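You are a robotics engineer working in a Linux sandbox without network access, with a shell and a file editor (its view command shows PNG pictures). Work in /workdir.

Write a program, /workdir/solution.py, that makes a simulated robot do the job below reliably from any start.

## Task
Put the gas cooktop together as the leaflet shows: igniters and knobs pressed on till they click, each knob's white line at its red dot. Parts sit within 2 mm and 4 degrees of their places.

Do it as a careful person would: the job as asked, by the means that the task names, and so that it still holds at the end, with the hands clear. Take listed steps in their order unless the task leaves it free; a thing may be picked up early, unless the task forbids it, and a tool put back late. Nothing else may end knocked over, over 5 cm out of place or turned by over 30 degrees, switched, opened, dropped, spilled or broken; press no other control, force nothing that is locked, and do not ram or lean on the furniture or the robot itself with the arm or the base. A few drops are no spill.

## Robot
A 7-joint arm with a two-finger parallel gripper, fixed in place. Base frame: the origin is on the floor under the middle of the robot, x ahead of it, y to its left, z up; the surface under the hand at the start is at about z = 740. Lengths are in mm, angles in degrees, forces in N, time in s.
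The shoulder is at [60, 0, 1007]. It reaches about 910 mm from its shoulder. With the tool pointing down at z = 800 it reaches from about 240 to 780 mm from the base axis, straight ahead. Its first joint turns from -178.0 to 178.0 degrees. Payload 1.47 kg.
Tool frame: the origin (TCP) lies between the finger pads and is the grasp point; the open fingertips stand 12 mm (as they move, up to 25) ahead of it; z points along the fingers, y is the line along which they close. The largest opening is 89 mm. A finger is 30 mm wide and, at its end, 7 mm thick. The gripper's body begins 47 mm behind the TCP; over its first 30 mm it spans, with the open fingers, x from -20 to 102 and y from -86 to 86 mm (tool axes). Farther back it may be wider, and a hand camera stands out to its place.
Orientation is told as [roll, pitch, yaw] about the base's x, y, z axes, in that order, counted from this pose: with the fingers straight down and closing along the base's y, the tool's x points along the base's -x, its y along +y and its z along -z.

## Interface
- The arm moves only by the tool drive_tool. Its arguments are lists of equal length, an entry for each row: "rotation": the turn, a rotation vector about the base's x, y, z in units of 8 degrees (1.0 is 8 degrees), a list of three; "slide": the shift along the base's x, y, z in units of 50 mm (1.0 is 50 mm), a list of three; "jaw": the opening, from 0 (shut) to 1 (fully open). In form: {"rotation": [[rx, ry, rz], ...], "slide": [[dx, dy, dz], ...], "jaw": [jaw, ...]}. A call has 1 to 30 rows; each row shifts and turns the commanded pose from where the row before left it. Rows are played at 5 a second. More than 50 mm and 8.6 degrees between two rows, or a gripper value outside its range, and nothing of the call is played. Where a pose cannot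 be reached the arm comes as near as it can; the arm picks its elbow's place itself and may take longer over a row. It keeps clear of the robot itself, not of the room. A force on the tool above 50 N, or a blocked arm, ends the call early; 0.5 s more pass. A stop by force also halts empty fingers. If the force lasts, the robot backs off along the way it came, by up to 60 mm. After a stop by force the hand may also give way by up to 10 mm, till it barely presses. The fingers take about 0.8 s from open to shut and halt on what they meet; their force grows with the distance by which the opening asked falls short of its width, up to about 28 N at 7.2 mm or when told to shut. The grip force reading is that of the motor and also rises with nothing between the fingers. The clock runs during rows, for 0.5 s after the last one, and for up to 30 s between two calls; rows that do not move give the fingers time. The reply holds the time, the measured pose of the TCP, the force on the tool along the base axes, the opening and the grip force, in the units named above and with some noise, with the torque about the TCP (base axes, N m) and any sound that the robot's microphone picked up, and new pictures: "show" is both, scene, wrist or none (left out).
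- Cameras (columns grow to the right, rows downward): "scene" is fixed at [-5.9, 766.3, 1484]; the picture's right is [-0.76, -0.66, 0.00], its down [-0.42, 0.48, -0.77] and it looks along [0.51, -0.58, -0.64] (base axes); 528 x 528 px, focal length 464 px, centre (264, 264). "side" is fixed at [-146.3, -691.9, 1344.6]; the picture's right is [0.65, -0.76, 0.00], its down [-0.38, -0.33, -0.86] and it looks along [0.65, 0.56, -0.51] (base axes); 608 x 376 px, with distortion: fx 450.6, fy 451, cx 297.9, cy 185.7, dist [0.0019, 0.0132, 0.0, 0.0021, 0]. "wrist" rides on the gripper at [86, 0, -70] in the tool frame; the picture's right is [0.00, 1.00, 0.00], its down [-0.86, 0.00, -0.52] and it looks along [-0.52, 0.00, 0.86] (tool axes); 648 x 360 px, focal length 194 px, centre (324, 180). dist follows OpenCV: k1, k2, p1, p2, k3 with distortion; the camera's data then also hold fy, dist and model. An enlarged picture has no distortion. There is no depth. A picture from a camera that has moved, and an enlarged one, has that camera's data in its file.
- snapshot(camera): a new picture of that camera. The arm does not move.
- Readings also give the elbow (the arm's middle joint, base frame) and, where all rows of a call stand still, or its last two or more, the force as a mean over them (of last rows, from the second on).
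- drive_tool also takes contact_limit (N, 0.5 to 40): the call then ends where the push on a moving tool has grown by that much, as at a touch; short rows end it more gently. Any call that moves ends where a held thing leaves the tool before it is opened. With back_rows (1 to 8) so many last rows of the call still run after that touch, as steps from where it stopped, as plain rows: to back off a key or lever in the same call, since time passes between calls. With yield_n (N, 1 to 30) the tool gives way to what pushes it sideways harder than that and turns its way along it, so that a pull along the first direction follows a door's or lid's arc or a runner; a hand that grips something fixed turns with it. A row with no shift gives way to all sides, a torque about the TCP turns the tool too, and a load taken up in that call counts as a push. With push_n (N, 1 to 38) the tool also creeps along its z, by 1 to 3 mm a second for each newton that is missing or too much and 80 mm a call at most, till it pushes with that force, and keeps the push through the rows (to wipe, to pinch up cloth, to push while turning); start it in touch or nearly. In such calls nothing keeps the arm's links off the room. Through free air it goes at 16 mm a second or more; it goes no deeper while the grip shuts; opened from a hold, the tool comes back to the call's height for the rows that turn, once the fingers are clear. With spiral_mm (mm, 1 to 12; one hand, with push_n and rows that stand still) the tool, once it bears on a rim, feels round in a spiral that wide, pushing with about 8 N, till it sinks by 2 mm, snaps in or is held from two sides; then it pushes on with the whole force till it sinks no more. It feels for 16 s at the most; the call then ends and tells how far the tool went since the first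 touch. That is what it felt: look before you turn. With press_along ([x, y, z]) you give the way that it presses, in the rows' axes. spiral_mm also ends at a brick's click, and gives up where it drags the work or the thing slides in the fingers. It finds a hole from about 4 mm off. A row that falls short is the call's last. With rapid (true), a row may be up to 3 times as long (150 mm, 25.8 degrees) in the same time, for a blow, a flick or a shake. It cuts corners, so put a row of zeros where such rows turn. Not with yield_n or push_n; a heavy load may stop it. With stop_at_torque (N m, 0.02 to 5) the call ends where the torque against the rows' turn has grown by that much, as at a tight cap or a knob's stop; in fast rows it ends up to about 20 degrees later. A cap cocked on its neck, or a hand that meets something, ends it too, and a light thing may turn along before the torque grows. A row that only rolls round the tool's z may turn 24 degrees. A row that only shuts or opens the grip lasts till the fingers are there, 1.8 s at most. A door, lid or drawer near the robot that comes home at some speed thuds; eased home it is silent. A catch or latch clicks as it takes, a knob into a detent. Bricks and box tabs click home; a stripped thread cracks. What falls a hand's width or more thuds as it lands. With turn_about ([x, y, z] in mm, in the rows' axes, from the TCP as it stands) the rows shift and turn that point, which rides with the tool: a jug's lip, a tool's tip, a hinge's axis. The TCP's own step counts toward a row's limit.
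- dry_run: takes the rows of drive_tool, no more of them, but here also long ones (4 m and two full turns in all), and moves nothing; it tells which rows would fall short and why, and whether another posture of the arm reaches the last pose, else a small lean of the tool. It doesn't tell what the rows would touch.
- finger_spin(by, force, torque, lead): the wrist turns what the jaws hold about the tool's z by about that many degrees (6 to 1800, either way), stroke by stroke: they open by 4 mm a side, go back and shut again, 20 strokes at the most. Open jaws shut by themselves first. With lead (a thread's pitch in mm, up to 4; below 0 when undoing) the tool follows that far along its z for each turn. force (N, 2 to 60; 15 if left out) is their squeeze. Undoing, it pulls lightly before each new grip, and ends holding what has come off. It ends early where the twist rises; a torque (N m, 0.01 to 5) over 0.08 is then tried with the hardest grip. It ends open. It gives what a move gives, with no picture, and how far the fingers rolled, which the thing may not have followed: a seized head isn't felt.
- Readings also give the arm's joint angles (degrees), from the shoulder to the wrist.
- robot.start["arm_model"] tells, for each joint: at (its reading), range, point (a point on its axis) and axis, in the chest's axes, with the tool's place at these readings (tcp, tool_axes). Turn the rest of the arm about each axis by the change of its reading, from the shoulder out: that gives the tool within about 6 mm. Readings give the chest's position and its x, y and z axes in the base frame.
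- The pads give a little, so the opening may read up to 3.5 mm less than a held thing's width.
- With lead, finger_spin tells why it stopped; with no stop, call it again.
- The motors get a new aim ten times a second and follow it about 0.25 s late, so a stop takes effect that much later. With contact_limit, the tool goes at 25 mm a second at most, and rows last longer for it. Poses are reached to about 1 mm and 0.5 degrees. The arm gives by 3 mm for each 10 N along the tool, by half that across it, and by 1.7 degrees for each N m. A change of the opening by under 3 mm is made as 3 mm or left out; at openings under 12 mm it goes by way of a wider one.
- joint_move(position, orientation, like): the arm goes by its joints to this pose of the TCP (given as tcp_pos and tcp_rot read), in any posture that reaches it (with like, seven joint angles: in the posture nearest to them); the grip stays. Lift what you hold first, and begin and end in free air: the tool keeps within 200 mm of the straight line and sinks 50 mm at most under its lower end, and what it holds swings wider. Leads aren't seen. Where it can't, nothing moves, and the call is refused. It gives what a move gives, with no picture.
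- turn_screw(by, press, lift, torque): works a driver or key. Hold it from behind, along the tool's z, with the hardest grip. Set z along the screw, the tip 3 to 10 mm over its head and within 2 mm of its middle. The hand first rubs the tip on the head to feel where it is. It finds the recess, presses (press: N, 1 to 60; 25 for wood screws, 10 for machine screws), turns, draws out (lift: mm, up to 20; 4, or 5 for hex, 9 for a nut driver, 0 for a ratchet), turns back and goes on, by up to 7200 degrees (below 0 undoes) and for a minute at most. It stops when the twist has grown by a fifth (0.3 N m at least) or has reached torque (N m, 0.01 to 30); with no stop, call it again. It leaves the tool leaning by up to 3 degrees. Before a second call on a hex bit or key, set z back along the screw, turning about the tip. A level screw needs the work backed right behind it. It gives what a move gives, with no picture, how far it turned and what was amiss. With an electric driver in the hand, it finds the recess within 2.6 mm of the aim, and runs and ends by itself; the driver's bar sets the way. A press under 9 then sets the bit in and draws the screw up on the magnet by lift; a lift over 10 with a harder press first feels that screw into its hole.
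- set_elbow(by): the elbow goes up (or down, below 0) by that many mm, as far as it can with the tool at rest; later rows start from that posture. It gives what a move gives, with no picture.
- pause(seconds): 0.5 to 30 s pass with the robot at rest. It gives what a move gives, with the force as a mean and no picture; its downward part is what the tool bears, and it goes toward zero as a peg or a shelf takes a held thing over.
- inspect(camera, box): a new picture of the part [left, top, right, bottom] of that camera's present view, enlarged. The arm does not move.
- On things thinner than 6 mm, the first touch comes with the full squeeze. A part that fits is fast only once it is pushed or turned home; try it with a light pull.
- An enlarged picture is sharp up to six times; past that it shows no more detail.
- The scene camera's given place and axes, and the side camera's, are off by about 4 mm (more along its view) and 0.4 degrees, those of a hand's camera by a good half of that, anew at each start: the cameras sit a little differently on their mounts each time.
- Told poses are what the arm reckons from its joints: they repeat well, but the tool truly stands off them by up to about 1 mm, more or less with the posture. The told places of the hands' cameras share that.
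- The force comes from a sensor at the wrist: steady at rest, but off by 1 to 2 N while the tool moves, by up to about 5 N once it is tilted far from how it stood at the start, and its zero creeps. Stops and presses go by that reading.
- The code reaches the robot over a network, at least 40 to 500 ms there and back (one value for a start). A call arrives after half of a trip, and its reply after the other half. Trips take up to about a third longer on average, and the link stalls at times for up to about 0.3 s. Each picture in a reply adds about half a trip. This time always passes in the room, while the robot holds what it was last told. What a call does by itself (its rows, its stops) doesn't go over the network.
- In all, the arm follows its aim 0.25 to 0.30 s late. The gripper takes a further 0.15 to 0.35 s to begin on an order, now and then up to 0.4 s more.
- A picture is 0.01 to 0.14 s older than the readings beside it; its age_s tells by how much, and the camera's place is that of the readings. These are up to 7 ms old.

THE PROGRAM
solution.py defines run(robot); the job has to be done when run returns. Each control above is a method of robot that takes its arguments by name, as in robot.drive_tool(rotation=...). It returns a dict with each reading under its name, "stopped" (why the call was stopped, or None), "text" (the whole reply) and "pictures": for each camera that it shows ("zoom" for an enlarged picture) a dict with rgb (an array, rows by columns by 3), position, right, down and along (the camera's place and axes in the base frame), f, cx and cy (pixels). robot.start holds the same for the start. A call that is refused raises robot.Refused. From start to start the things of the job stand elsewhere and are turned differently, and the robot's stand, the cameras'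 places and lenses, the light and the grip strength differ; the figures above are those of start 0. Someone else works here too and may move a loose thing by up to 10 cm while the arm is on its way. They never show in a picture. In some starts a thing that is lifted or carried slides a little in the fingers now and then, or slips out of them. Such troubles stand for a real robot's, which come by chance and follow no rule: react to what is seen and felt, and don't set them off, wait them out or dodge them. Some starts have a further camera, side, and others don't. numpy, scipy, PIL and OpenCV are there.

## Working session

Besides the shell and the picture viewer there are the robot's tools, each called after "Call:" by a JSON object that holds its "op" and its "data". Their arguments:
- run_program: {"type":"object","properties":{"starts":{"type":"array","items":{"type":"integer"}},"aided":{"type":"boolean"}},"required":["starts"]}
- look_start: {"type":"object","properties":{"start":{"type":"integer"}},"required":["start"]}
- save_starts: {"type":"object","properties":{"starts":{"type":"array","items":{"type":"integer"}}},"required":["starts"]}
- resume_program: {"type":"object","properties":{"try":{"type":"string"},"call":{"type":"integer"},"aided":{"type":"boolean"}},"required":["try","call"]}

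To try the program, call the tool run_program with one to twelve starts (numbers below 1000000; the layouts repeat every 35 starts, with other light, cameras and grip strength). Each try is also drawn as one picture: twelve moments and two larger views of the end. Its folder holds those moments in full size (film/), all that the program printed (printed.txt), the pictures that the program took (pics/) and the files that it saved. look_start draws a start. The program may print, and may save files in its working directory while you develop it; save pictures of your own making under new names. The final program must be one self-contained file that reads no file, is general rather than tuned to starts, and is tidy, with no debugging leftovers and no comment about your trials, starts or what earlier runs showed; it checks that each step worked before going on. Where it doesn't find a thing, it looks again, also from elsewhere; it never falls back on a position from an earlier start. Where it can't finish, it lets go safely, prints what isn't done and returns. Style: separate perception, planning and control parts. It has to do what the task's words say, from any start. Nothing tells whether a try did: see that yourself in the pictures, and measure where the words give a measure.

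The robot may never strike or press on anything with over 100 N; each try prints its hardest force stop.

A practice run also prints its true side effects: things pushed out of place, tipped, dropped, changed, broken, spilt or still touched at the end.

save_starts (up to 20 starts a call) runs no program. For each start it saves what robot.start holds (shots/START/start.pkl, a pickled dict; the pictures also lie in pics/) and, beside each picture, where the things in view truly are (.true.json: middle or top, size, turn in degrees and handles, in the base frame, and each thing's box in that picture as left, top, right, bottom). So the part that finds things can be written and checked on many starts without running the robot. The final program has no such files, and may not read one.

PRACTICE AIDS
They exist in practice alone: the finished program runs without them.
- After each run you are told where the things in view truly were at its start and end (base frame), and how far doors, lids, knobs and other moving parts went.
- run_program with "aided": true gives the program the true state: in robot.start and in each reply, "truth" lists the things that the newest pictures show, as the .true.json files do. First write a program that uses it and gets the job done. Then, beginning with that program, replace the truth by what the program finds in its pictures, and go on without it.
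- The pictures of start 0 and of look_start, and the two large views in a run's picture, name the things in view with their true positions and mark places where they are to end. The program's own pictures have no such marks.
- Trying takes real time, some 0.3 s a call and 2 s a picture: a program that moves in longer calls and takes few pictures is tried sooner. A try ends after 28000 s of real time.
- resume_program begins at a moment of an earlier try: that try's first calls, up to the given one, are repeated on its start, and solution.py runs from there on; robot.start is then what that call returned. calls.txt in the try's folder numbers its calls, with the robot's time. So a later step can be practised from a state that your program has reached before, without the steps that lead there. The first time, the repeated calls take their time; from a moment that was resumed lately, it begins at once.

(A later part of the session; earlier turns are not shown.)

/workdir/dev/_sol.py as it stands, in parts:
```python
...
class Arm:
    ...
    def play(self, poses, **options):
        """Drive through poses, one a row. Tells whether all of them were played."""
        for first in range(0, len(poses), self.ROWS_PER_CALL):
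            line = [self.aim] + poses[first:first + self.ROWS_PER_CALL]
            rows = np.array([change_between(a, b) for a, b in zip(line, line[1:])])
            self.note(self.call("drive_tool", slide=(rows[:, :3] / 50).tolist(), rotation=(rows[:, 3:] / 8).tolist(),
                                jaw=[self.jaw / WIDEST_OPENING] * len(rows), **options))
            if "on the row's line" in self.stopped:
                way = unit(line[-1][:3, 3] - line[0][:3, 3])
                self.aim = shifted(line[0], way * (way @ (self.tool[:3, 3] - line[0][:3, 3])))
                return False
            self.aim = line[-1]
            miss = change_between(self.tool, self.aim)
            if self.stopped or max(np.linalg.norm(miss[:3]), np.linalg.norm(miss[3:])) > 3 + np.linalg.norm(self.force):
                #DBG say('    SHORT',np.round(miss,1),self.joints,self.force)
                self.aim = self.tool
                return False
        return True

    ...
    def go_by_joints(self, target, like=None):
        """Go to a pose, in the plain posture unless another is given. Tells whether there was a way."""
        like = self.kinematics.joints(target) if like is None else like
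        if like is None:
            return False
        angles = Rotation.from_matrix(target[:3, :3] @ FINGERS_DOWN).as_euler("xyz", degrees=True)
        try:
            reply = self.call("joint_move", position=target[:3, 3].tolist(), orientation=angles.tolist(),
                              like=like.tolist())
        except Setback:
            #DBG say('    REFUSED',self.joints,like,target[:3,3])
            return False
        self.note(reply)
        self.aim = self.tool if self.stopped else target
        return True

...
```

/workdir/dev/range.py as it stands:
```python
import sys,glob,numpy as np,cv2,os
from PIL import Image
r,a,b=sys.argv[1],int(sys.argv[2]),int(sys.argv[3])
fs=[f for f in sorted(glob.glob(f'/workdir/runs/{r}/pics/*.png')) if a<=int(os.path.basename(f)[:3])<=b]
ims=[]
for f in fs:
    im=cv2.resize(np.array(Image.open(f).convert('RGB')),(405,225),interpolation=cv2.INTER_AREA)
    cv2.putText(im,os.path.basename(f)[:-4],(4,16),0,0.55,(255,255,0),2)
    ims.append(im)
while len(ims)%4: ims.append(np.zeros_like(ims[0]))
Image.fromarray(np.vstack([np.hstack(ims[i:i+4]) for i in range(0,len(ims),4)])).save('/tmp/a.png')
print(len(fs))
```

View /tmp/a.png

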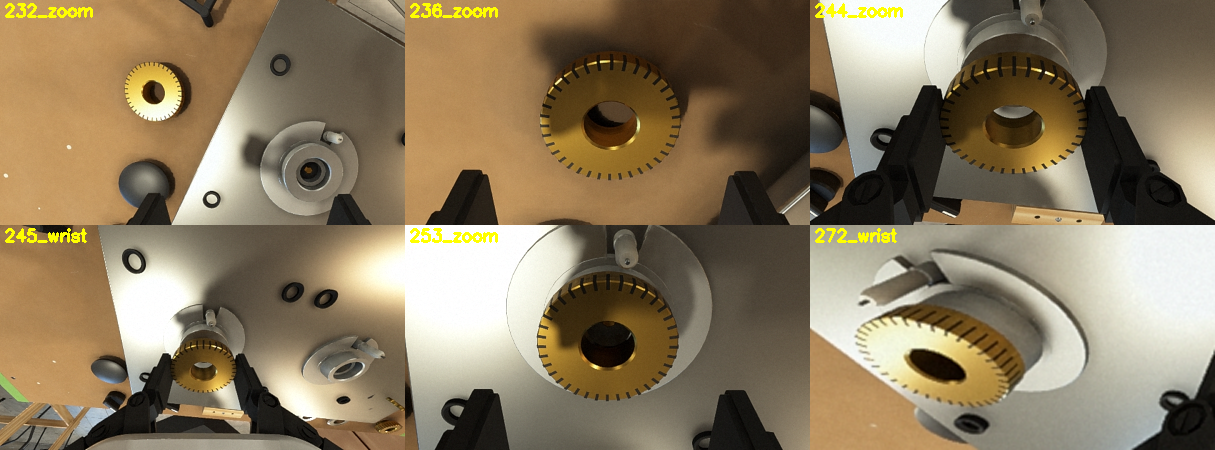

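Call:
{"op": "run_program", "data": {"starts": [164,165,166,167,168,169,170,171,172,173,174,176]}}

```text
start 164: the program ran to its end; ended at 2146 s after 939 calls; force stops 4, the hardest at 55 N; side effects: ck top was pushed out of place; picture: runs/077_start164/film.png
truly, at the start (base frame, mm): large burner base middle [648.0, -62.0, 749.0], turned 169.0 degrees; large burner crown middle [760.0, 21.0, 749.0], turned 26.0 degrees; large burner cap middle [567.0, 70.0, 747.0], turned -84.0 degrees; pan support middle [807.0, -193.0, 766.0], turned -162.0 degrees; knob seal middle [267.0, -212.0, 744.0], turned 89.0 degrees; knob collar middle [187.0, -334.0, 745.0], turned -55.0 degrees; small burner base middle [112.0, -599.0, 749.0], turned -133.0 degrees; small burner crown middle [37.0, -660.0, 749.0], turned -101.0 degrees; small burner cap middle [68.0, -505.0, 747.0], turned -124.0 degrees; pan support middle [284.0, -781.0, 766.0], turned -161.0 degrees; knob seal middle [-41.0, -545.0, 744.0], turned 144.0 degrees; knob collar middle [96.0, -389.0, 745.0], turned 106.0 degrees; igniter middle [349.0, -209.0, 744.0], turned 40.0 degrees; burner knob middle [442.0, -48.0, 753.0], turned -109.0 degrees; igniter middle [346.0, -138.0, 744.0], turned 50.0 degrees; burner knob middle [403.0, -107.0, 753.0], turned 50.0 degrees
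truly, at the end (base frame, mm): large burner base middle [277.0, -413.0, 788.0], turned -178.0 degrees; large burner crown middle [277.0, -413.0, 799.0], turned -47.0 degrees; large burner cap middle [277.0, -412.0, 809.0], turned -156.0 degrees; pan support middle [277.0, -413.0, 805.0], turned 93.0 degrees; knob seal middle [-65.0, -490.0, 783.0], turned 7.0 degrees; knob collar middle [-71.0, -369.0, 784.0], turned -62.0 degrees; small burner base middle [87.0, -424.0, 788.0], turned -179.0 degrees; small burner crown middle [113.0, -375.0, 790.0], turned 120.0 degrees; small burner cap middle [225.0, -221.0, 747.0], turned -157.0 degrees; pan support middle [45.0, -512.0, 805.0], turned 15.0 degrees; knob seal middle [-71.0, -370.0, 783.0], turned 173.0 degrees; knob collar middle [-65.0, -489.0, 784.0], turned 83.0 degrees; igniter middle [88.0, -457.0, 795.0], turned -179.0 degrees; burner knob middle [-65.0, -491.0, 802.0], turned -169.0 degrees; igniter middle [279.0, -454.0, 795.0], turned -88.0 degrees; burner knob middle [-71.0, -371.0, 802.0], turned 153.0 degrees
igniter: it does not lie as it was laid
small burner cap: the small burner crown is no longer there to bear it
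small burner crown: it has slid too far in the fingers
small burner crown: it slipped out of the fingers
small burner crown: it does not show in the fingers
small burner crown: it slipped out of the fingers
small burner crown: it slipped out of the fingers
small burner crown: the arm did not get where it was sent
small burner crown: the arm did not get where it was sent
small burner crown: the arm did not get where it was sent
Stopped: no small burner crown is to be seen. Not fitted: small burner crown, small burner cap.

start 165: the program ran to its end; ended at 1134 s after 558 calls; force stops 0; side effects: none; picture: runs/077_start165/film.png
truly, at the start (base frame, mm): large burner base middle [533.0, 372.0, 749.0], turned -101.0 degrees; large burner crown middle [482.0, 501.0, 749.0], turned 114.0 degrees; large burner cap middle [377.0, 367.0, 747.0], turned -134.0 degrees; pan support middle [746.0, 447.0, 766.0], turned -2.0 degrees; knob seal middle [389.0, 11.0, 744.0], turned 160.0 degrees; knob collar middle [368.0, -69.0, 745.0], turned 50.0 degrees; small burner base middle [491.0, -320.0, 749.0], turned -155.0 degrees; small burner crown middle [506.0, -437.0, 749.0], turned -45.0 degrees; small burner cap middle [381.0, -449.0, 747.0], turned -68.0 degrees; pan support middle [715.0, -325.0, 766.0], turned 102.0 degrees; knob seal middle [320.0, -1.0, 744.0], turned 0.0 degrees; knob collar middle [374.0, -157.0, 745.0], turned -8.0 degrees; igniter middle [348.0, 66.0, 744.0], turned 179.0 degrees; burner knob middle [368.0, 282.0, 753.0], turned -55.0 degrees; igniter middle [396.0, 94.0, 744.0], turned -56.0 degrees; burner knob middle [377.0, 186.0, 753.0], turned -117.0 degrees
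truly, at the end (base frame, mm): large burner base middle [571.0, 192.0, 788.0], turned -91.0 degrees; large burner crown middle [571.0, 191.0, 799.0], turned 83.0 degrees; large burner cap middle [570.0, 191.0, 809.0], turned -163.0 degrees; pan support middle [571.0, 192.0, 805.0], turned 90.0 degrees; knob seal middle [630.0, -153.0, 783.0], turned 142.0 degrees; knob collar middle [511.0, -153.0, 784.0], turned 40.0 degrees; small burner base middle [571.0, 1.0, 788.0], turned -90.0 degrees; small burner crown middle [571.0, 1.0, 799.0], turned 7.0 degrees; small burner cap middle [571.0, 1.0, 809.0], turned -18.0 degrees; pan support middle [570.0, 1.0, 805.0], turned 90.0 degrees; knob seal middle [510.0, -153.0, 783.0], turned -20.0 degrees; knob collar middle [630.0, -153.0, 784.0], turned 2.0 degrees; burner knob middle [630.0, -153.0, 802.0], turned -90.0 degrees; burner knob middle [510.0, -153.0, 802.0], turned -90.0 degrees; gas cooktop middle [570.0, 42.0, 770.0], turned -90.0 degrees; cooktop leaflet middle [834.0, 42.0, 873.0], turned -92.0 degrees
igniter: it does not lie as it was laid
igniter: it does not lie as it was laid
small burner crown: the fingers did not get hold of it
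The cooktop is put together.

start 166: the program ran to its end; ended at 918 s after 515 calls; force stops 0; side effects: none; picture: runs/077_start166/film.png
truly, at the start (base frame, mm): large burner base middle [503.0, 280.0, 749.0], turned -113.0 degrees; large burner crown middle [516.0, 406.0, 749.0], turned 156.0 degrees; large burner cap middle [349.0, 373.0, 747.0], turned 158.0 degrees; pan support middle [770.0, 327.0, 766.0], turned 139.0 degrees; knob seal middle [369.0, -98.0, 744.0], turned -62.0 degrees; knob collar middle [359.0, -208.0, 745.0], turned 10.0 degrees; small burner base middle [512.0, -437.0, 749.0], turned 59.0 degrees; small burner crown middle [486.0, -567.0, 749.0], turned -82.0 degrees; small burner cap middle [360.0, -471.0, 747.0], turned -164.0 degrees; pan support middle [699.0, -433.0, 766.0], turned -82.0 degrees; knob seal middle [322.0, 72.0, 744.0], turned -152.0 degrees; knob collar middle [355.0, -336.0, 745.0], turned -90.0 degrees; igniter middle [370.0, 32.0, 765.0], turned -90.0 degrees; burner knob middle [364.0, 192.0, 753.0], turned 162.0 degrees; igniter middle [334.0, -39.0, 744.0], turned 38.0 degrees; burner knob middle [388.0, 115.0, 753.0], turned -171.0 degrees
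truly, at the end (base frame, mm): large burner base middle [571.0, 91.0, 788.0], turned -91.0 degrees; large burner crown middle [570.0, 91.0, 799.0], turned 126.0 degrees; large burner cap middle [570.0, 92.0, 809.0], turned 118.0 degrees; pan support middle [570.0, -98.0, 805.0], turned 0.0 degrees; knob seal middle [511.0, -253.0, 783.0], turned -75.0 degrees; knob collar middle [631.0, -253.0, 784.0], turned 20.0 degrees; small burner base middle [571.0, -99.0, 788.0], turned -90.0 degrees; small burner crown middle [570.0, -98.0, 799.0], turned -42.0 degrees; small burner cap middle [570.0, -98.0, 809.0], turned -112.0 degrees; pan support middle [571.0, 92.0, 805.0], turned 0.0 degrees; knob seal middle [630.0, -254.0, 783.0], turned 160.0 degrees; knob collar middle [511.0, -253.0, 784.0], turned -70.0 degrees; igniter middle [604.0, -98.0, 795.0], turned -110.0 degrees; burner knob middle [630.0, -253.0, 802.0], turned -90.0 degrees; igniter middle [610.0, 92.0, 795.0], turned 91.0 degrees; burner knob middle [510.0, -253.0, 802.0], turned -90.0 degrees
The cooktop is put together.

start 167: the program ran to its end; ended at 1035 s after 523 calls; force stops 0; side effects: none; picture: runs/077_start167/film.png
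truly, at the start (base frame, mm): large burner base middle [477.0, 381.0, 749.0], turned 24.0 degrees; large burner crown middle [400.0, 526.0, 749.0], turned 100.0 degrees; large burner cap middle [504.0, 530.0, 747.0], turned -92.0 degrees; pan support middle [766.0, 420.0, 766.0], turned 13.0 degrees; knob seal middle [341.0, -31.0, 744.0], turned 155.0 degrees; knob collar middle [360.0, -112.0, 745.0], turned 170.0 degrees; small burner base middle [465.0, -342.0, 749.0], turned -86.0 degrees; small burner crown middle [449.0, -462.0, 749.0], turned -154.0 degrees; small burner cap middle [362.0, -322.0, 747.0], turned 127.0 degrees; pan support middle [754.0, -347.0, 766.0], turned 60.0 degrees; knob seal middle [392.0, 44.0, 744.0], turned 84.0 degrees; knob collar middle [378.0, -234.0, 745.0], turned 8.0 degrees; igniter middle [391.0, 91.0, 744.0], turned -90.0 degrees; burner knob middle [343.0, 289.0, 753.0], turned -176.0 degrees; igniter middle [359.0, 168.0, 744.0], turned -175.0 degrees; burner knob middle [374.0, 220.0, 753.0], turned -154.0 degrees
truly, at the end (base frame, mm): large burner base middle [571.0, 191.0, 788.0], turned -90.0 degrees; large burner crown middle [570.0, 191.0, 799.0], turned 60.0 degrees; large burner cap middle [570.0, 191.0, 809.0], turned -123.0 degrees; pan support middle [571.0, 191.0, 805.0], turned 90.0 degrees; knob seal middle [511.0, -153.0, 783.0], turned 151.0 degrees; knob collar middle [629.0, -153.0, 784.0], turned 180.0 degrees; small burner base middle [571.0, 1.0, 788.0], turned -90.0 degrees; small burner crown middle [571.0, 2.0, 799.0], turned -104.0 degrees; small burner cap middle [571.0, 2.0, 809.0], turned 177.0 degrees; pan support middle [571.0, 1.0, 805.0], turned 90.0 degrees; knob seal middle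 [630.0, -153.0, 783.0], turned 104.0 degrees; knob collar middle [511.0, -153.0, 784.0], turned 28.0 degrees; igniter middle [604.0, 2.0, 795.0], turned 22.0 degrees; burner knob middle [630.0, -153.0, 802.0], turned -90.0 degrees; igniter middle [610.0, 192.0, 795.0], turned 118.0 degrees; burner knob middle [510.0, -153.0, 802.0], turned -90.0 degrees
The cooktop is put together.

start 168: the program ran to its end; ended at 1146 s after 569 calls; force stops 0; side effects: none; picture: runs/077_start168/film.png
truly, at the start (base frame, mm): large burner base middle [622.0, -76.0, 749.0], turned 180.0 degrees; large burner crown middle [725.0, 18.0, 749.0], turned 152.0 degrees; large burner cap middle [559.0, 67.0, 747.0], turned 92.0 degrees; pan support middle [820.0, -207.0, 766.0], turned 120.0 degrees; knob seal middle [108.0, -499.0, 744.0], turned 20.0 degrees; knob collar middle [175.0, -335.0, 745.0], turned -140.0 degrees; small burner base middle [185.0, -642.0, 749.0], turned -43.0 degrees; small burner crown middle [64.0, -630.0, 749.0], turned -43.0 degrees; small burner cap middle [40.0, -533.0, 747.0], turned 108.0 degrees; pan support middle [278.0, -758.0, 766.0], turned 45.0 degrees; knob seal middle [261.0, -283.0, 744.0], turned 43.0 degrees; knob collar middle [95.0, -413.0, 745.0], turned 108.0 degrees; igniter middle [378.0, -187.0, 744.0], turned -131.0 degrees; burner knob middle [495.0, -19.0, 753.0], turned -178.0 degrees; igniter middle [284.0, -209.0, 744.0], turned -91.0 degrees; burner knob middle [458.0, -82.0, 753.0], turned -150.0 degrees
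truly, at the end (base frame, mm): large burner base middle [540.0, -268.0, 788.0], turned -135.0 degrees; large burner crown middle [540.0, -268.0, 799.0], turned 123.0 degrees; large burner cap middle [540.0, -267.0, 809.0], turned 62.0 degrees; pan support middle [405.0, -402.0, 805.0], turned -45.0 degrees; knob seal middle [337.0, -554.0, 783.0], turned 39.0 degrees; knob collar middle [338.0, -554.0, 784.0], turned -130.0 degrees; small burner base middle [406.0, -402.0, 788.0], turned -135.0 degrees; small burner crown middle [406.0, -402.0, 799.0], turned -6.0 degrees; small burner cap middle [405.0, -402.0, 809.0], turned 160.0 degrees; pan support middle [539.0, -267.0, 805.0], turned 135.0 degrees; knob seal middle [253.0, -469.0, 783.0], turned 29.0 degrees; knob collar middle [253.0, -469.0, 784.0], turned 128.0 degrees; burner knob middle [252.0, -469.0, 802.0], turned -136.0 degrees; igniter middle [567.0, -296.0, 795.0], turned 72.0 degrees; burner knob middle [337.0, -554.0, 802.0], turned -135.0 degrees; gas cooktop middle [433.0, -373.0, 770.0], turned -135.0 degrees
igniter: it does not lie as it was laid
large burner base: it does not look right
The cooktop is put together.

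start 169: the program ran to its end; ended at 1163 s after 543 calls; force stops 0; side effects: none; picture: runs/077_start169/film.png
truly, at the start (base frame, mm): large burner base middle [126.0, 558.0, 749.0], turned 113.0 degrees; large burner crown middle [12.0, 625.0, 749.0], turned -75.0 degrees; large burner cap middle [16.0, 489.0, 747.0], turned -51.0 degrees; pan support middle [303.0, 754.0, 766.0], turned 67.0 degrees; knob seal middle [220.0, 252.0, 744.0], turned 167.0 degrees; knob collar middle [417.0, 91.0, 745.0], turned -127.0 degrees; small burner base middle [619.0, 7.0, 749.0], turned 101.0 degrees; small burner crown middle [758.0, -4.0, 749.0], turned -44.0 degrees; small burner cap middle [558.0, -89.0, 747.0], turned -138.0 degrees; pan support middle [782.0, 187.0, 766.0], turned 142.0 degrees; knob seal middle [343.0, 147.0, 744.0], turned 99.0 degrees; knob collar middle [497.0, 38.0, 745.0], turned -43.0 degrees; igniter middle [208.0, 309.0, 744.0], turned -135.0 degrees; burner knob middle [91.0, 431.0, 753.0], turned 75.0 degrees; igniter middle [259.0, 306.0, 744.0], turned -97.0 degrees; burner knob middle [132.0, 362.0, 753.0], turned -111.0 degrees
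truly, at the end (base frame, mm): large burner base middle [339.0, 469.0, 788.0], turned -45.0 degrees; large burner crown middle [339.0, 469.0, 799.0], turned -115.0 degrees; large burner cap middle [339.0, 469.0, 809.0], turned -91.0 degrees; pan support middle [473.0, 334.0, 805.0], turned -45.0 degrees; knob seal middle [624.0, 267.0, 783.0], turned 147.0 degrees; knob collar middle [540.0, 182.0, 784.0], turned -117.0 degrees; small burner base middle [473.0, 334.0, 788.0], turned -45.0 degrees; small burner crown middle [473.0, 334.0, 799.0], turned -4.0 degrees; small burner cap middle [472.0, 334.0, 809.0], turned -98.0 degrees; pan support middle [338.0, 469.0, 805.0], turned 135.0 degrees; knob seal middle [540.0, 182.0, 783.0], turned 99.0 degrees; knob collar middle [624.0, 267.0, 784.0], turned -23.0 degrees; burner knob middle [624.0, 267.0, 802.0], turned -45.0 degrees; burner knob middle [540.0, 182.0, 802.0], turned -45.0 degrees; gas cooktop middle [444.0, 362.0, 770.0], turned -45.0 degrees; cooktop leaflet middle [640.0, 558.0, 873.0], turned -45.0 degrees
The cooktop is put together.

start 170: the program ran to its end; ended at 1162 s after 589 calls; force stops 0; side effects: none; picture: runs/077_start170/film.png
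truly, at the start (base frame, mm): large burner base middle [512.0, 342.0, 749.0], turned -97.0 degrees; large burner crown middle [580.0, 466.0, 749.0], turned 28.0 degrees; large burner cap middle [390.0, 392.0, 747.0], turned 126.0 degrees; pan support middle [779.0, 398.0, 766.0], turned -71.0 degrees; knob seal middle [386.0, -283.0, 744.0], turned -145.0 degrees; knob collar middle [380.0, -192.0, 745.0], turned -87.0 degrees; small burner base middle [572.0, -382.0, 749.0], turned -34.0 degrees; small burner crown middle [519.0, -500.0, 749.0], turned 133.0 degrees; small burner cap middle [386.0, -412.0, 747.0], turned -35.0 degrees; pan support middle [751.0, -421.0, 766.0], turned 9.0 degrees; knob seal middle [382.0, -102.0, 744.0], turned 43.0 degrees; knob collar middle [365.0, -20.0, 745.0], turned -144.0 degrees; igniter middle [335.0, 73.0, 744.0], turned -141.0 degrees; burner knob middle [414.0, 298.0, 753.0], turned 158.0 degrees; igniter middle [342.0, 19.0, 744.0], turned -122.0 degrees; burner knob middle [348.0, 132.0, 753.0], turned 46.0 degrees
truly, at the end (base frame, mm): large burner base middle [571.0, 142.0, 788.0], turned -89.0 degrees; large burner crown middle [570.0, 142.0, 799.0], turned 8.0 degrees; large burner cap middle [570.0, 142.0, 809.0], turned 97.0 degrees; pan support middle [570.0, 141.0, 805.0], turned 0.0 degrees; knob seal middle [510.0, -203.0, 783.0], turned -110.0 degrees; knob collar middle [631.0, -204.0, 784.0], turned -77.0 degrees; small burner base middle [571.0, -48.0, 788.0], turned -90.0 degrees; small burner crown middle [571.0, -48.0, 799.0], turned 173.0 degrees; small burner cap middle [570.0, -48.0, 809.0], turned 5.0 degrees; pan support middle [569.0, -48.0, 805.0], turned 0.0 degrees; knob seal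 middle [631.0, -203.0, 783.0], turned 25.0 degrees; knob collar middle [510.0, -203.0, 784.0], turned 136.0 degrees; igniter middle [610.0, 142.0, 795.0], turned 99.0 degrees; burner knob middle [510.0, -203.0, 802.0], turned -90.0 degrees; igniter middle [604.0, -48.0, 795.0], turned -71.0 degrees; burner knob middle [630.0, -203.0, 802.0], turned -90.0 degrees
small burner base: it slipped out of the fingers
pan support: it slipped out of the fingers
The cooktop is put together.

start 171: the program ran to its end; ended at 931 s after 531 calls; force stops 0; side effects: none; picture: runs/077_start171/film.png
truly, at the start (base frame, mm): large burner base middle [643.0, -147.0, 749.0], turned -131.0 degrees; large burner crown middle [675.0, -27.0, 749.0], turned 129.0 degrees; large burner cap middle [501.0, -14.0, 747.0], turned 61.0 degrees; pan support middle [846.0, -274.0, 766.0], turned -105.0 degrees; knob seal middle [263.0, -281.0, 744.0], turned -79.0 degrees; knob collar middle [183.0, -310.0, 745.0], turned -180.0 degrees; small burner base middle [93.0, -607.0, 749.0], turned -105.0 degrees; small burner crown middle [-63.0, -591.0, 749.0], turned -24.0 degrees; small burner cap middle [-20.0, -528.0, 747.0], turned -131.0 degrees; pan support middle [212.0, -761.0, 766.0], turned -120.0 degrees; knob seal middle [139.0, -376.0, 744.0], turned -139.0 degrees; knob collar middle [70.0, -461.0, 745.0], turned -140.0 degrees; igniter middle [335.0, -160.0, 744.0], turned 95.0 degrees; burner knob middle [524.0, -104.0, 753.0], turned 30.0 degrees; igniter middle [302.0, -185.0, 744.0], turned 146.0 degrees; burner knob middle [416.0, -120.0, 753.0], turned -180.0 degrees
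truly, at the end (base frame, mm): large burner base middle [504.0, -303.0, 788.0], turned -135.0 degrees; large burner crown middle [503.0, -303.0, 799.0], turned 100.0 degrees; large burner cap middle [503.0, -303.0, 809.0], turned 32.0 degrees; pan support middle [369.0, -437.0, 805.0], turned 135.0 degrees; knob seal middle [217.0, -505.0, 783.0], turned -49.0 degrees; knob collar middle [302.0, -589.0, 784.0], turned 180.0 degrees; small burner base middle [369.0, -438.0, 788.0], turned -135.0 degrees; small burner crown middle [369.0, -437.0, 799.0], turned 27.0 degrees; small burner cap middle [369.0, -437.0, 809.0], turned -91.0 degrees; pan support middle [504.0, -303.0, 805.0], turned 45.0 degrees; knob seal middle [302.0, -589.0, 783.0], turned -129.0 degrees; knob collar middle [217.0, -505.0, 784.0], turned -130.0 degrees; igniter middle [532.0, -331.0, 795.0], turned 9.0 degrees; burner knob middle [217.0, -504.0, 802.0], turned -135.0 degrees; igniter middle [393.0, -461.0, 795.0], turned -49.0 degrees; burner knob middle [302.0, -589.0, 802.0], turned -135.0 degrees
large burner crown: it no longer shows where it lay
The cooktop is put together.

start 172: the program ran to its end; ended at 1104 s after 585 calls; force stops 0; side effects: none; picture: runs/077_start172/film.png
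truly, at the start (base frame, mm): large burner base middle [141.0, 541.0, 749.0], turned -53.0 degrees; large burner crown middle [34.0, 463.0, 749.0], turned -44.0 degrees; large burner cap middle [177.0, 694.0, 747.0], turned 69.0 degrees; pan support middle [323.0, 793.0, 766.0], turned 19.0 degrees; knob seal middle [212.0, 250.0, 744.0], turned -41.0 degrees; knob collar middle [419.0, 113.0, 745.0], turned -118.0 degrees; small burner base middle [616.0, 57.0, 749.0], turned -36.0 degrees; small burner crown middle [669.0, -77.0, 749.0], turned -110.0 degrees; small burner cap middle [776.0, 101.0, 747.0], turned 46.0 degrees; pan support middle [855.0, 250.0, 766.0], turned 54.0 degrees; knob seal middle [374.0, 175.0, 744.0], turned 55.0 degrees; knob collar middle [309.0, 201.0, 745.0], turned -169.0 degrees; igniter middle [181.0, 376.0, 744.0], turned 70.0 degrees; burner knob middle [112.0, 394.0, 753.0], turned -172.0 degrees; igniter middle [254.0, 232.0, 744.0], turned 100.0 degrees; burner knob middle [151.0, 329.0, 753.0], turned 35.0 degrees
truly, at the end (base frame, mm): large burner base middle [338.0, 468.0, 788.0], turned -44.0 degrees; large burner crown middle [338.0, 468.0, 799.0], turned -84.0 degrees; large burner cap middle [338.0, 468.0, 809.0], turned 49.0 degrees; pan support middle [338.0, 469.0, 805.0], turned -45.0 degrees; knob seal middle [625.0, 267.0, 783.0], turned -65.0 degrees; knob collar middle [540.0, 182.0, 784.0], turned -108.0 degrees; small burner base middle [473.0, 334.0, 788.0], turned -45.0 degrees; small burner crown middle [472.0, 334.0, 799.0], turned -71.0 degrees; small burner cap middle [472.0, 334.0, 809.0], turned 76.0 degrees; pan support middle [473.0, 334.0, 805.0], turned 45.0 degrees; knob seal middle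 [540.0, 182.0, 783.0], turned 25.0 degrees; knob collar middle [625.0, 267.0, 784.0], turned 121.0 degrees; burner knob middle [540.0, 182.0, 802.0], turned -45.0 degrees; burner knob middle [624.0, 267.0, 802.0], turned -45.0 degrees; gas cooktop middle [444.0, 362.0, 770.0], turned -45.0 degrees; cooktop leaflet middle [617.0, 572.0, 873.0], turned -46.0 degrees
knob seal: it no longer shows where it lay
pan support: there was no room to grip it
pan support: it has slid too far in the fingers
The cooktop is put together.

start 173: the program ran to its end; ended at 1097 s after 533 calls; force stops 0; side effects: none; picture: runs/077_start173/film.png
truly, at the start (base frame, mm): large burner base middle [493.0, 424.0, 749.0], turned -100.0 degrees; large burner crown middle [473.0, 537.0, 749.0], turned -155.0 degrees; large burner cap middle [372.0, 505.0, 747.0], turned 29.0 degrees; pan support middle [729.0, 421.0, 766.0], turned -15.0 degrees; knob seal middle [395.0, 10.0, 744.0], turned 79.0 degrees; knob collar middle [365.0, -69.0, 745.0], turned -99.0 degrees; small burner base middle [525.0, -312.0, 749.0], turned -78.0 degrees; small burner crown middle [516.0, -451.0, 749.0], turned -70.0 degrees; small burner cap middle [372.0, -323.0, 747.0], turned 34.0 degrees; pan support middle [729.0, -343.0, 766.0], turned 71.0 degrees; knob seal middle [342.0, -4.0, 744.0], turned 51.0 degrees; knob collar middle [349.0, -222.0, 745.0], turned 39.0 degrees; igniter middle [395.0, 157.0, 744.0], turned 125.0 degrees; burner knob middle [384.0, 310.0, 753.0], turned 53.0 degrees; igniter middle [403.0, 64.0, 744.0], turned -92.0 degrees; burner knob middle [369.0, 233.0, 753.0], turned 59.0 degrees
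truly, at the end (base frame, mm): large burner base middle [571.0, 192.0, 788.0], turned -90.0 degrees; large burner crown middle [570.0, 191.0, 799.0], turned 175.0 degrees; large burner cap middle [570.0, 191.0, 809.0], turned -11.0 degrees; pan support middle [570.0, 2.0, 805.0], turned -180.0 degrees; knob seal middle [510.0, -153.0, 783.0], turned 60.0 degrees; knob collar middle [631.0, -153.0, 784.0], turned -108.0 degrees; small burner base middle [571.0, 1.0, 788.0], turned -90.0 degrees; small burner crown middle [570.0, 1.0, 799.0], turned -30.0 degrees; small burner cap middle [570.0, 1.0, 809.0], turned 84.0 degrees; pan support middle [570.0, 191.0, 805.0], turned 90.0 degrees; knob seal middle [631.0, -153.0, 783.0], turned 70.0 degrees; knob collar middle [510.0, -153.0, 784.0], turned 59.0 degrees; burner knob middle [630.0, -153.0, 802.0], turned -90.0 degrees; burner knob middle [510.0, -153.0, 802.0], turned -90.0 degrees; gas cooktop middle [570.0, 42.0, 770.0], turned -90.0 degrees; cooktop leaflet middle [843.0, -6.0, 873.0], turned -89.0 degrees
knob seal: it no longer shows where it lay
The cooktop is put together.

start 174: the program ran to its end; ended at 952 s after 528 calls; force stops 0; side effects: none; picture: runs/077_start174/film.png
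truly, at the start (base frame, mm): large burner base middle [475.0, 389.0, 749.0], turned -79.0 degrees; large burner crown middle [520.0, 502.0, 749.0], turned -180.0 degrees; large burner cap middle [356.0, 411.0, 747.0], turned 89.0 degrees; pan support middle [692.0, 385.0, 766.0], turned -120.0 degrees; knob seal middle [364.0, -219.0, 744.0], turned 73.0 degrees; knob collar middle [374.0, -41.0, 745.0], turned -84.0 degrees; small burner base middle [564.0, -457.0, 749.0], turned -29.0 degrees; small burner crown middle [578.0, -343.0, 749.0], turned 171.0 degrees; small burner cap middle [453.0, -398.0, 747.0], turned -175.0 degrees; pan support middle [726.0, -378.0, 766.0], turned -2.0 degrees; knob seal middle [448.0, -323.0, 744.0], turned -14.0 degrees; knob collar middle [366.0, -393.0, 745.0], turned -33.0 degrees; igniter middle [379.0, 232.0, 744.0], turned 97.0 degrees; burner knob middle [354.0, 306.0, 753.0], turned 59.0 degrees; igniter middle [329.0, 63.0, 744.0], turned 145.0 degrees; burner knob middle [375.0, 133.0, 753.0], turned -153.0 degrees
truly, at the end (base frame, mm): large burner base middle [571.0, 141.0, 788.0], turned -91.0 degrees; large burner crown middle [571.0, 142.0, 799.0], turned 150.0 degrees; large burner cap middle [571.0, 142.0, 809.0], turned 48.0 degrees; pan support middle [571.0, 142.0, 805.0], turned 180.0 degrees; knob seal middle [510.0, -204.0, 783.0], turned 115.0 degrees; knob collar middle [511.0, -204.0, 784.0], turned -104.0 degrees; small burner base middle [571.0, -48.0, 788.0], turned -90.0 degrees; small burner crown middle [571.0, -48.0, 799.0], turned -169.0 degrees; small burner cap middle [571.0, -49.0, 809.0], turned -135.0 degrees; pan support middle [570.0, -49.0, 805.0], turned 0.0 degrees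; knob seal middle [630.0, -203.0, 783.0], turned 12.0 degrees; knob collar middle [630.0, -203.0, 784.0], turned -3.0 degrees; igniter middle [604.0, -48.0, 795.0], turned -39.0 degrees; burner knob middle [630.0, -203.0, 802.0], turned -90.0 degrees; igniter middle [610.0, 142.0, 795.0], turned 104.0 degrees; burner knob middle [510.0, -203.0, 802.0], turned -90.0 degrees
large burner cap: it slipped out of the fingers
The cooktop is put together.

start 176: the program ran to its end; ended at 1156 s after 518 calls; force stops 0; side effects: none; picture: runs/077_start176/film.png
truly, at the start (base frame, mm): large burner base middle [586.0, -36.0, 749.0], turned 130.0 degrees; large burner crown middle [780.0, -28.0, 749.0], turned -81.0 degrees; large burner cap middle [687.0, 33.0, 747.0], turned 116.0 degrees; pan support middle [839.0, -224.0, 766.0], turned 86.0 degrees; knob seal middle [208.0, -314.0, 744.0], turned 114.0 degrees; knob collar middle [32.0, -670.0, 745.0], turned -132.0 degrees; small burner base middle [130.0, -606.0, 749.0], turned -155.0 degrees; small burner crown middle [-65.0, -541.0, 749.0], turned 163.0 degrees; small burner cap middle [64.0, -503.0, 747.0], turned 72.0 degrees; pan support middle [293.0, -787.0, 766.0], turned 78.0 degrees; knob seal middle [104.0, -447.0, 744.0], turned 69.0 degrees; knob collar middle [154.0, -362.0, 745.0], turned 69.0 degrees; igniter middle [359.0, -202.0, 744.0], turned -146.0 degrees; burner knob middle [470.0, -77.0, 753.0], turned -48.0 degrees; igniter middle [237.0, -280.0, 744.0], turned -90.0 degrees; burner knob middle [410.0, -105.0, 753.0], turned 158.0 degrees
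truly, at the end (base frame, mm): large burner base middle [539.0, -268.0, 788.0], turned -136.0 degrees; large burner crown middle [539.0, -268.0, 799.0], turned -101.0 degrees; large burner cap middle [539.0, -267.0, 809.0], turned 85.0 degrees; pan support middle [539.0, -268.0, 805.0], turned 135.0 degrees; knob seal middle [337.0, -554.0, 783.0], turned 115.0 degrees; knob collar middle [338.0, -555.0, 784.0], turned -102.0 degrees; small burner base middle [405.0, -402.0, 788.0], turned -135.0 degrees; small burner crown middle [404.0, -402.0, 799.0], turned -136.0 degrees; small burner cap middle [404.0, -403.0, 809.0], turned 112.0 degrees; pan support middle [405.0, -402.0, 805.0], turned 45.0 degrees; knob seal middle [253.0, -469.0, 783.0], turned 88.0 degrees; knob collar middle [253.0, -469.0, 784.0], turned 79.0 degrees; burner knob middle [252.0, -469.0, 802.0], turned -135.0 degrees; igniter middle [429.0, -426.0, 795.0], turned -87.0 degrees; burner knob middle [337.0, -554.0, 802.0], turned -135.0 degrees; gas cooktop middle [433.0, -373.0, 770.0], turned -135.0 degrees
The cooktop is put together.
```

View /workdir/runs/077_start164/film.png

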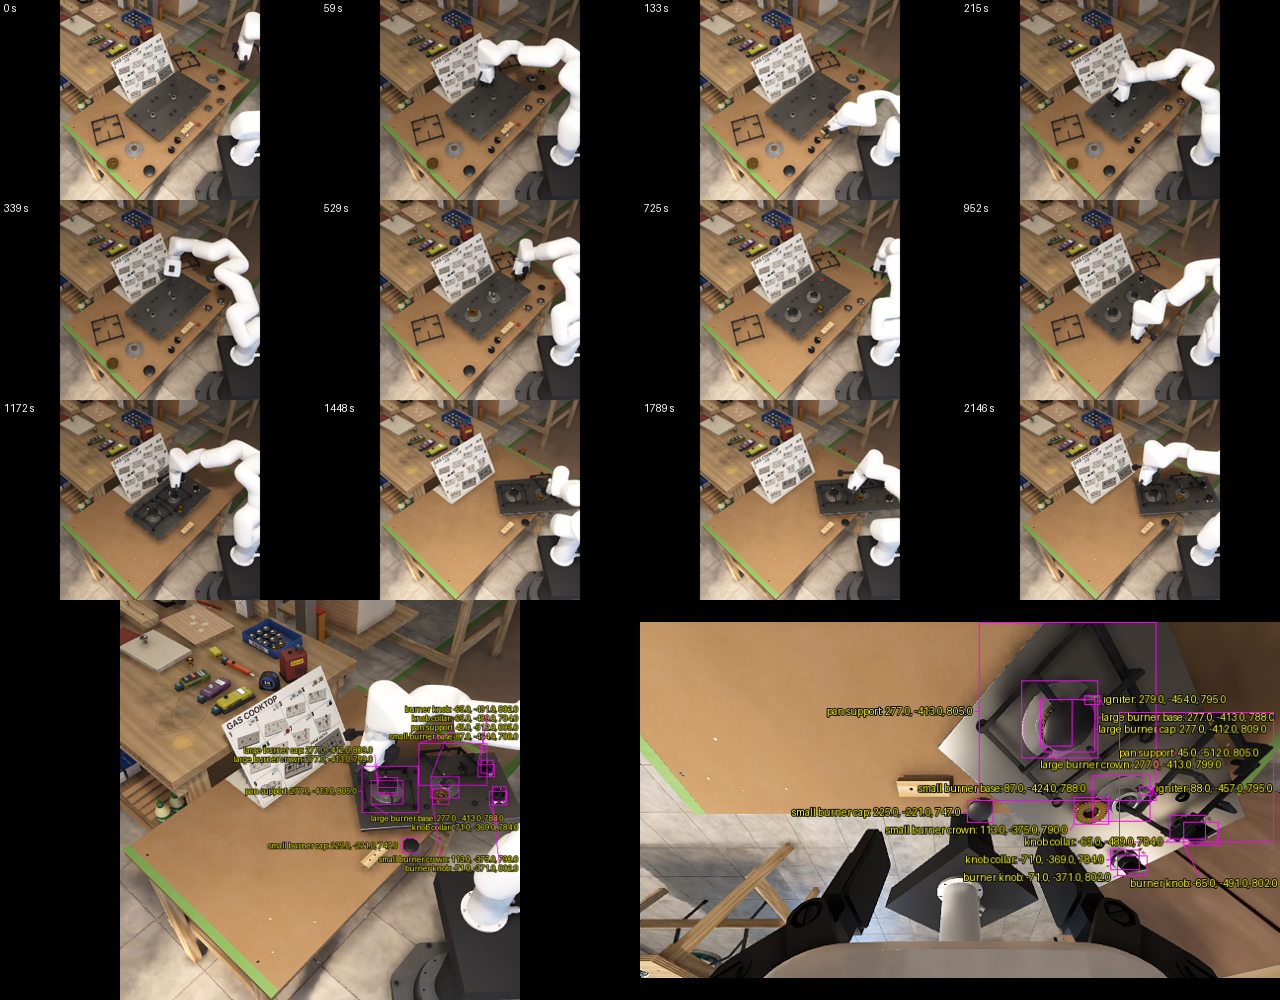

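```bash
cd /workdir && cat > dev/picmap.py <<'EOF'
import glob,os,sys
r='/workdir/runs/'+sys.argv[1]
pics=[os.path.basename(f) for f in sorted(glob.glob(r+'/pics/*.png'),key=lambda f:int(os.path.basename(f).split('_')[0])) if not os.path.basename(f).startswith('000')]
calls=[l.split() for l in open(r+'/calls.txt')]
shots=[c for c in calls if c[3] in('inspect','snapshot')]
a,b=int(sys.argv[2]),int(sys.argv[3])
print(' '.join(f"{p.split('_')[0]}=c{c[0]}@{float(c[1]):.0f}" for p,c in zip(pics,shots) if a<=int(p.split('_')[0])<=b))
EOF
python dev/picmap.py 077_start164 0 2000
```

```text
003=c3@5 007=c6@9 011=c9@13 023=c18@38 027=c21@43 030=c24@48 034=c27@53 042=c33@68 046=c36@72 050=c39@76 057=c42@83 061=c45@88 065=c48@91 068=c51@95 078=c57@136 083=c61@145 097=c72@173 098=c73@173 102=c77@180 106=c80@184 113=c86@200 126=c97@224 127=c98@225 142=c111@251 146=c114@258 158=c125@286 159=c126@286 164=c130@295 177=c142@322 179=c143@323 192=c155@347 195=c158@354 204=c166@373 205=c167@374 214=c175@393 218=c179@401 222=c182@407 231=c190@428 232=c191@429 239=c198@446 246=c204@458 249=c207@464 258=c215@485 259=c216@486 265=c222@499 271=c227@509 274=c230@514 284=c239@537 285=c240@538 291=c246@551 297=c251@560 300=c254@565 308=c262@585 309=c263@586 316=c269@598 321=c274@608 324=c277@613 333=c285@633 334=c286@634 350=c301@662 353=c304@668 358=c309@678 367=c317@698 368=c318@699 374=c324@714 378=c328@721 384=c333@729 392=c341@749 393=c342@750 403=c351@769 406=c354@774 409=c357@780 417=c365@799 418=c366@800 426=c373@816 430=c376@822 434=c380@829 442=c388@848 443=c389@849 450=c395@864 454=c399@871 458=c403@878 470=c414@904 471=c415@906 484=c428@933 490=c434@946 503=c446@973 504=c447@974 519=c461@1003 524=c466@1011 532=c474@1033 536=c478@1042 537=c479@1044 545=c486@1058 550=c491@1069 553=c494@1075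 562=c503@1099 566=c507@1108 567=c508@1110 575=c515@1125 579=c519@1133 582=c522@1138 585=c525@1142 589=c529@1148 592=c532@1153 595=c535@1158 600=c539@1176 611=c550@1206 614=c553@1211 622=c561@1230 623=c562@1231 630=c568@1242 637=c575@1260 640=c578@1265 643=c581@1270 646=c584@1280 649=c587@1284 654=c592@1298 664=c601@1321 667=c604@1326 672=c609@1337 673=c610@1338 677=c614@1345 681=c618@1352 685=c622@1359 690=c627@1368 698=c634@1382 703=c639@1393 706=c642@1397 709=c645@1401 712=c648@1406 715=c651@1411 718=c654@1415 721=c657@1419 724=c660@1429 728=c663@1434 731=c666@1439 737=c671@1453 741=c675@1460 747=c679@1475 754=c683@1485 758=c687@1504 761=c690@1509 766=c695@1524 770=c698@1529 775=c703@1546 788=c716@1572 793=c721@1586 796=c724@1591 800=c727@1611 803=c730@1616 806=c733@1629 809=c736@1634 812=c739@1648 815=c742@1652 818=c745@1673 821=c748@1678 824=c751@1693 828=c754@1698 831=c757@1713 834=c760@1717 837=c763@1738 840=c766@1742 844=c770@1759 857=c778@1779 865=c785@1798 869=c789@1804 872=c792@1825 875=c795@1829 884=c802@1850 887=c805@1854 893=c811@1875 901=c818@1890 905=c822@1906 908=c825@1911 911=c828@1931 914=c831@1935 920=c835@1954 930=c840@1968 939=c848@1989 943=c852@1995 946=c855@2016 949=c858@2020 955=c864@2038 958=c867@2042 961=c870@2046 968=c873@2053 971=c876@2058 974=c879@2062 977=c882@2065 980=c885@2076 984=c889@2082 987=c892@2087 991=c895@2098 996=c900@2107 1000=c904@2121 1003=c907@2126
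```

```bash
cd /workdir && python dev/range.py 077_start164 575 710 && python -c "
from PIL import Image
a=Image.open('/tmp/a.png'); a.resize((a.width*7//8,a.height*7//8)).save('/tmp/a.png')"; sed -n 587,640p runs/077_start164/calls.txt | cut -d' ' -f1,2,4 | sed 's/drive_tool/d/;s/joint_move/J/;s/inspect/I/;s/pause/p/;s/snapshot/S/' | tr '\n' ';'
```

```text
31
587 1284.0 I;588 1292.5 d;589 1294.9 d;590 1296.6 d;591 1298.1 p;592 1298.5 I;593 1300.6 d;594 1304.4 d;595 1306.8 d;596 1309.0 d;597 1313.7 d;598 1316.7 d;599 1318.8 d;600 1320.3 p;601 1320.7 I;602 1323.5 d;603 1325.1 p;604 1325.6 I;605 1330.3 d;606 1332.6 d;607 1334.9 J;608 1336.3 p;609 1336.8 I;610 1337.8 I;611 1340.7 d;612 1343.0 d;613 1344.6 p;614 1345.0 I;615 1348.0 d;616 1350.2 d;617 1351.7 p;618 1352.1 I;619 1355.1 d;620 1357.4 d;621 1358.8 p;622 1359.3 I;623 1362.2 d;624 1364.0 d;625 1366.2 d;626 1367.7 p;627 1368.1 I;628 1371.3 d;629 1373.4 d;630 1375.0 d;631 1377.6 d;632 1380.0 d;633 1381.5 p;634 1382.0 I;635 1385.6 d;636 1389.0 d;637 1391.3 J;638 1392.8 p;639 1393.4 I;640 1395.2 J;
```

View /tmp/a.png

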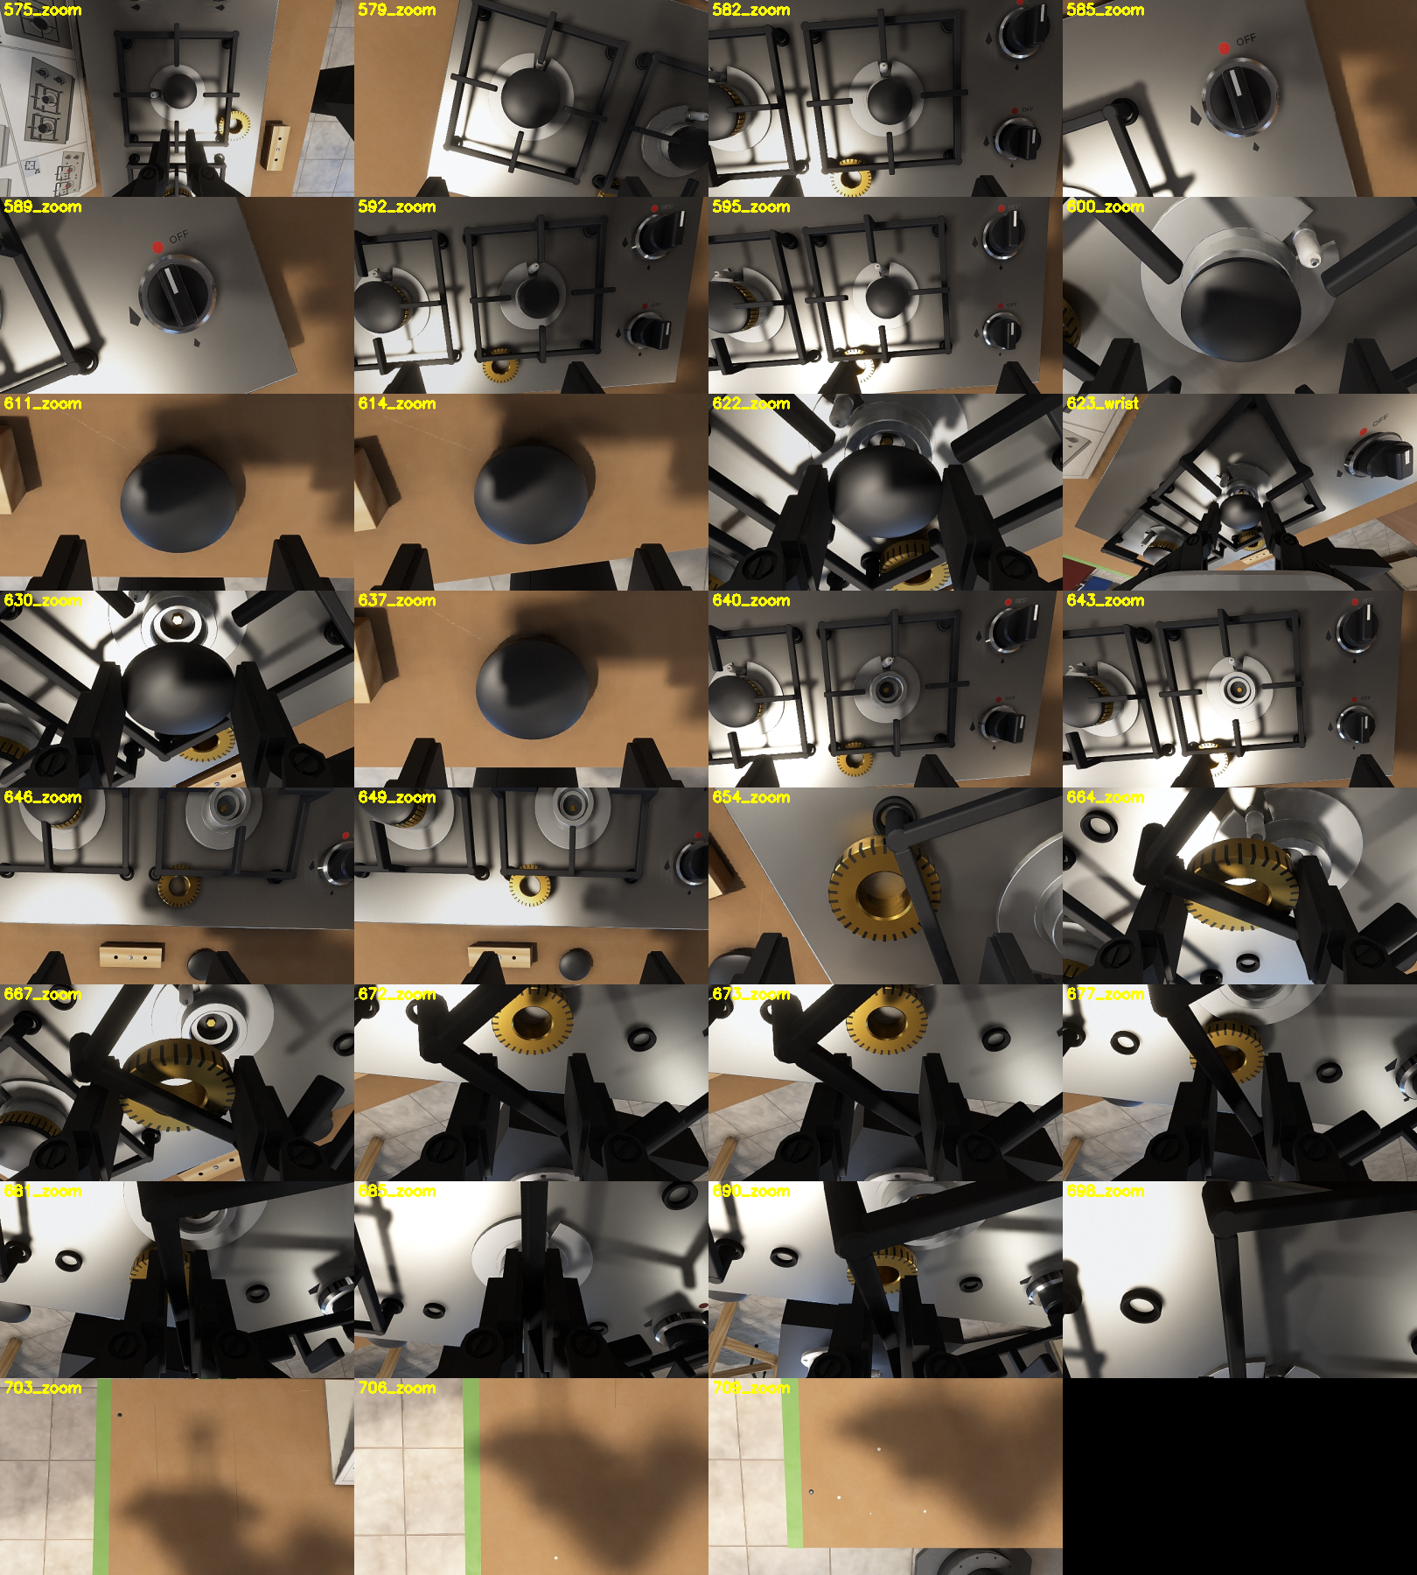

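```bash
cd /workdir && python dev/range.py 077_start164 271 368 && python -c "
from PIL import Image
a=Image.open('/tmp/a.png'); a.resize((a.width*3//4,a.height*3//4)).save('/tmp/a.png')"
```

```text
19
```

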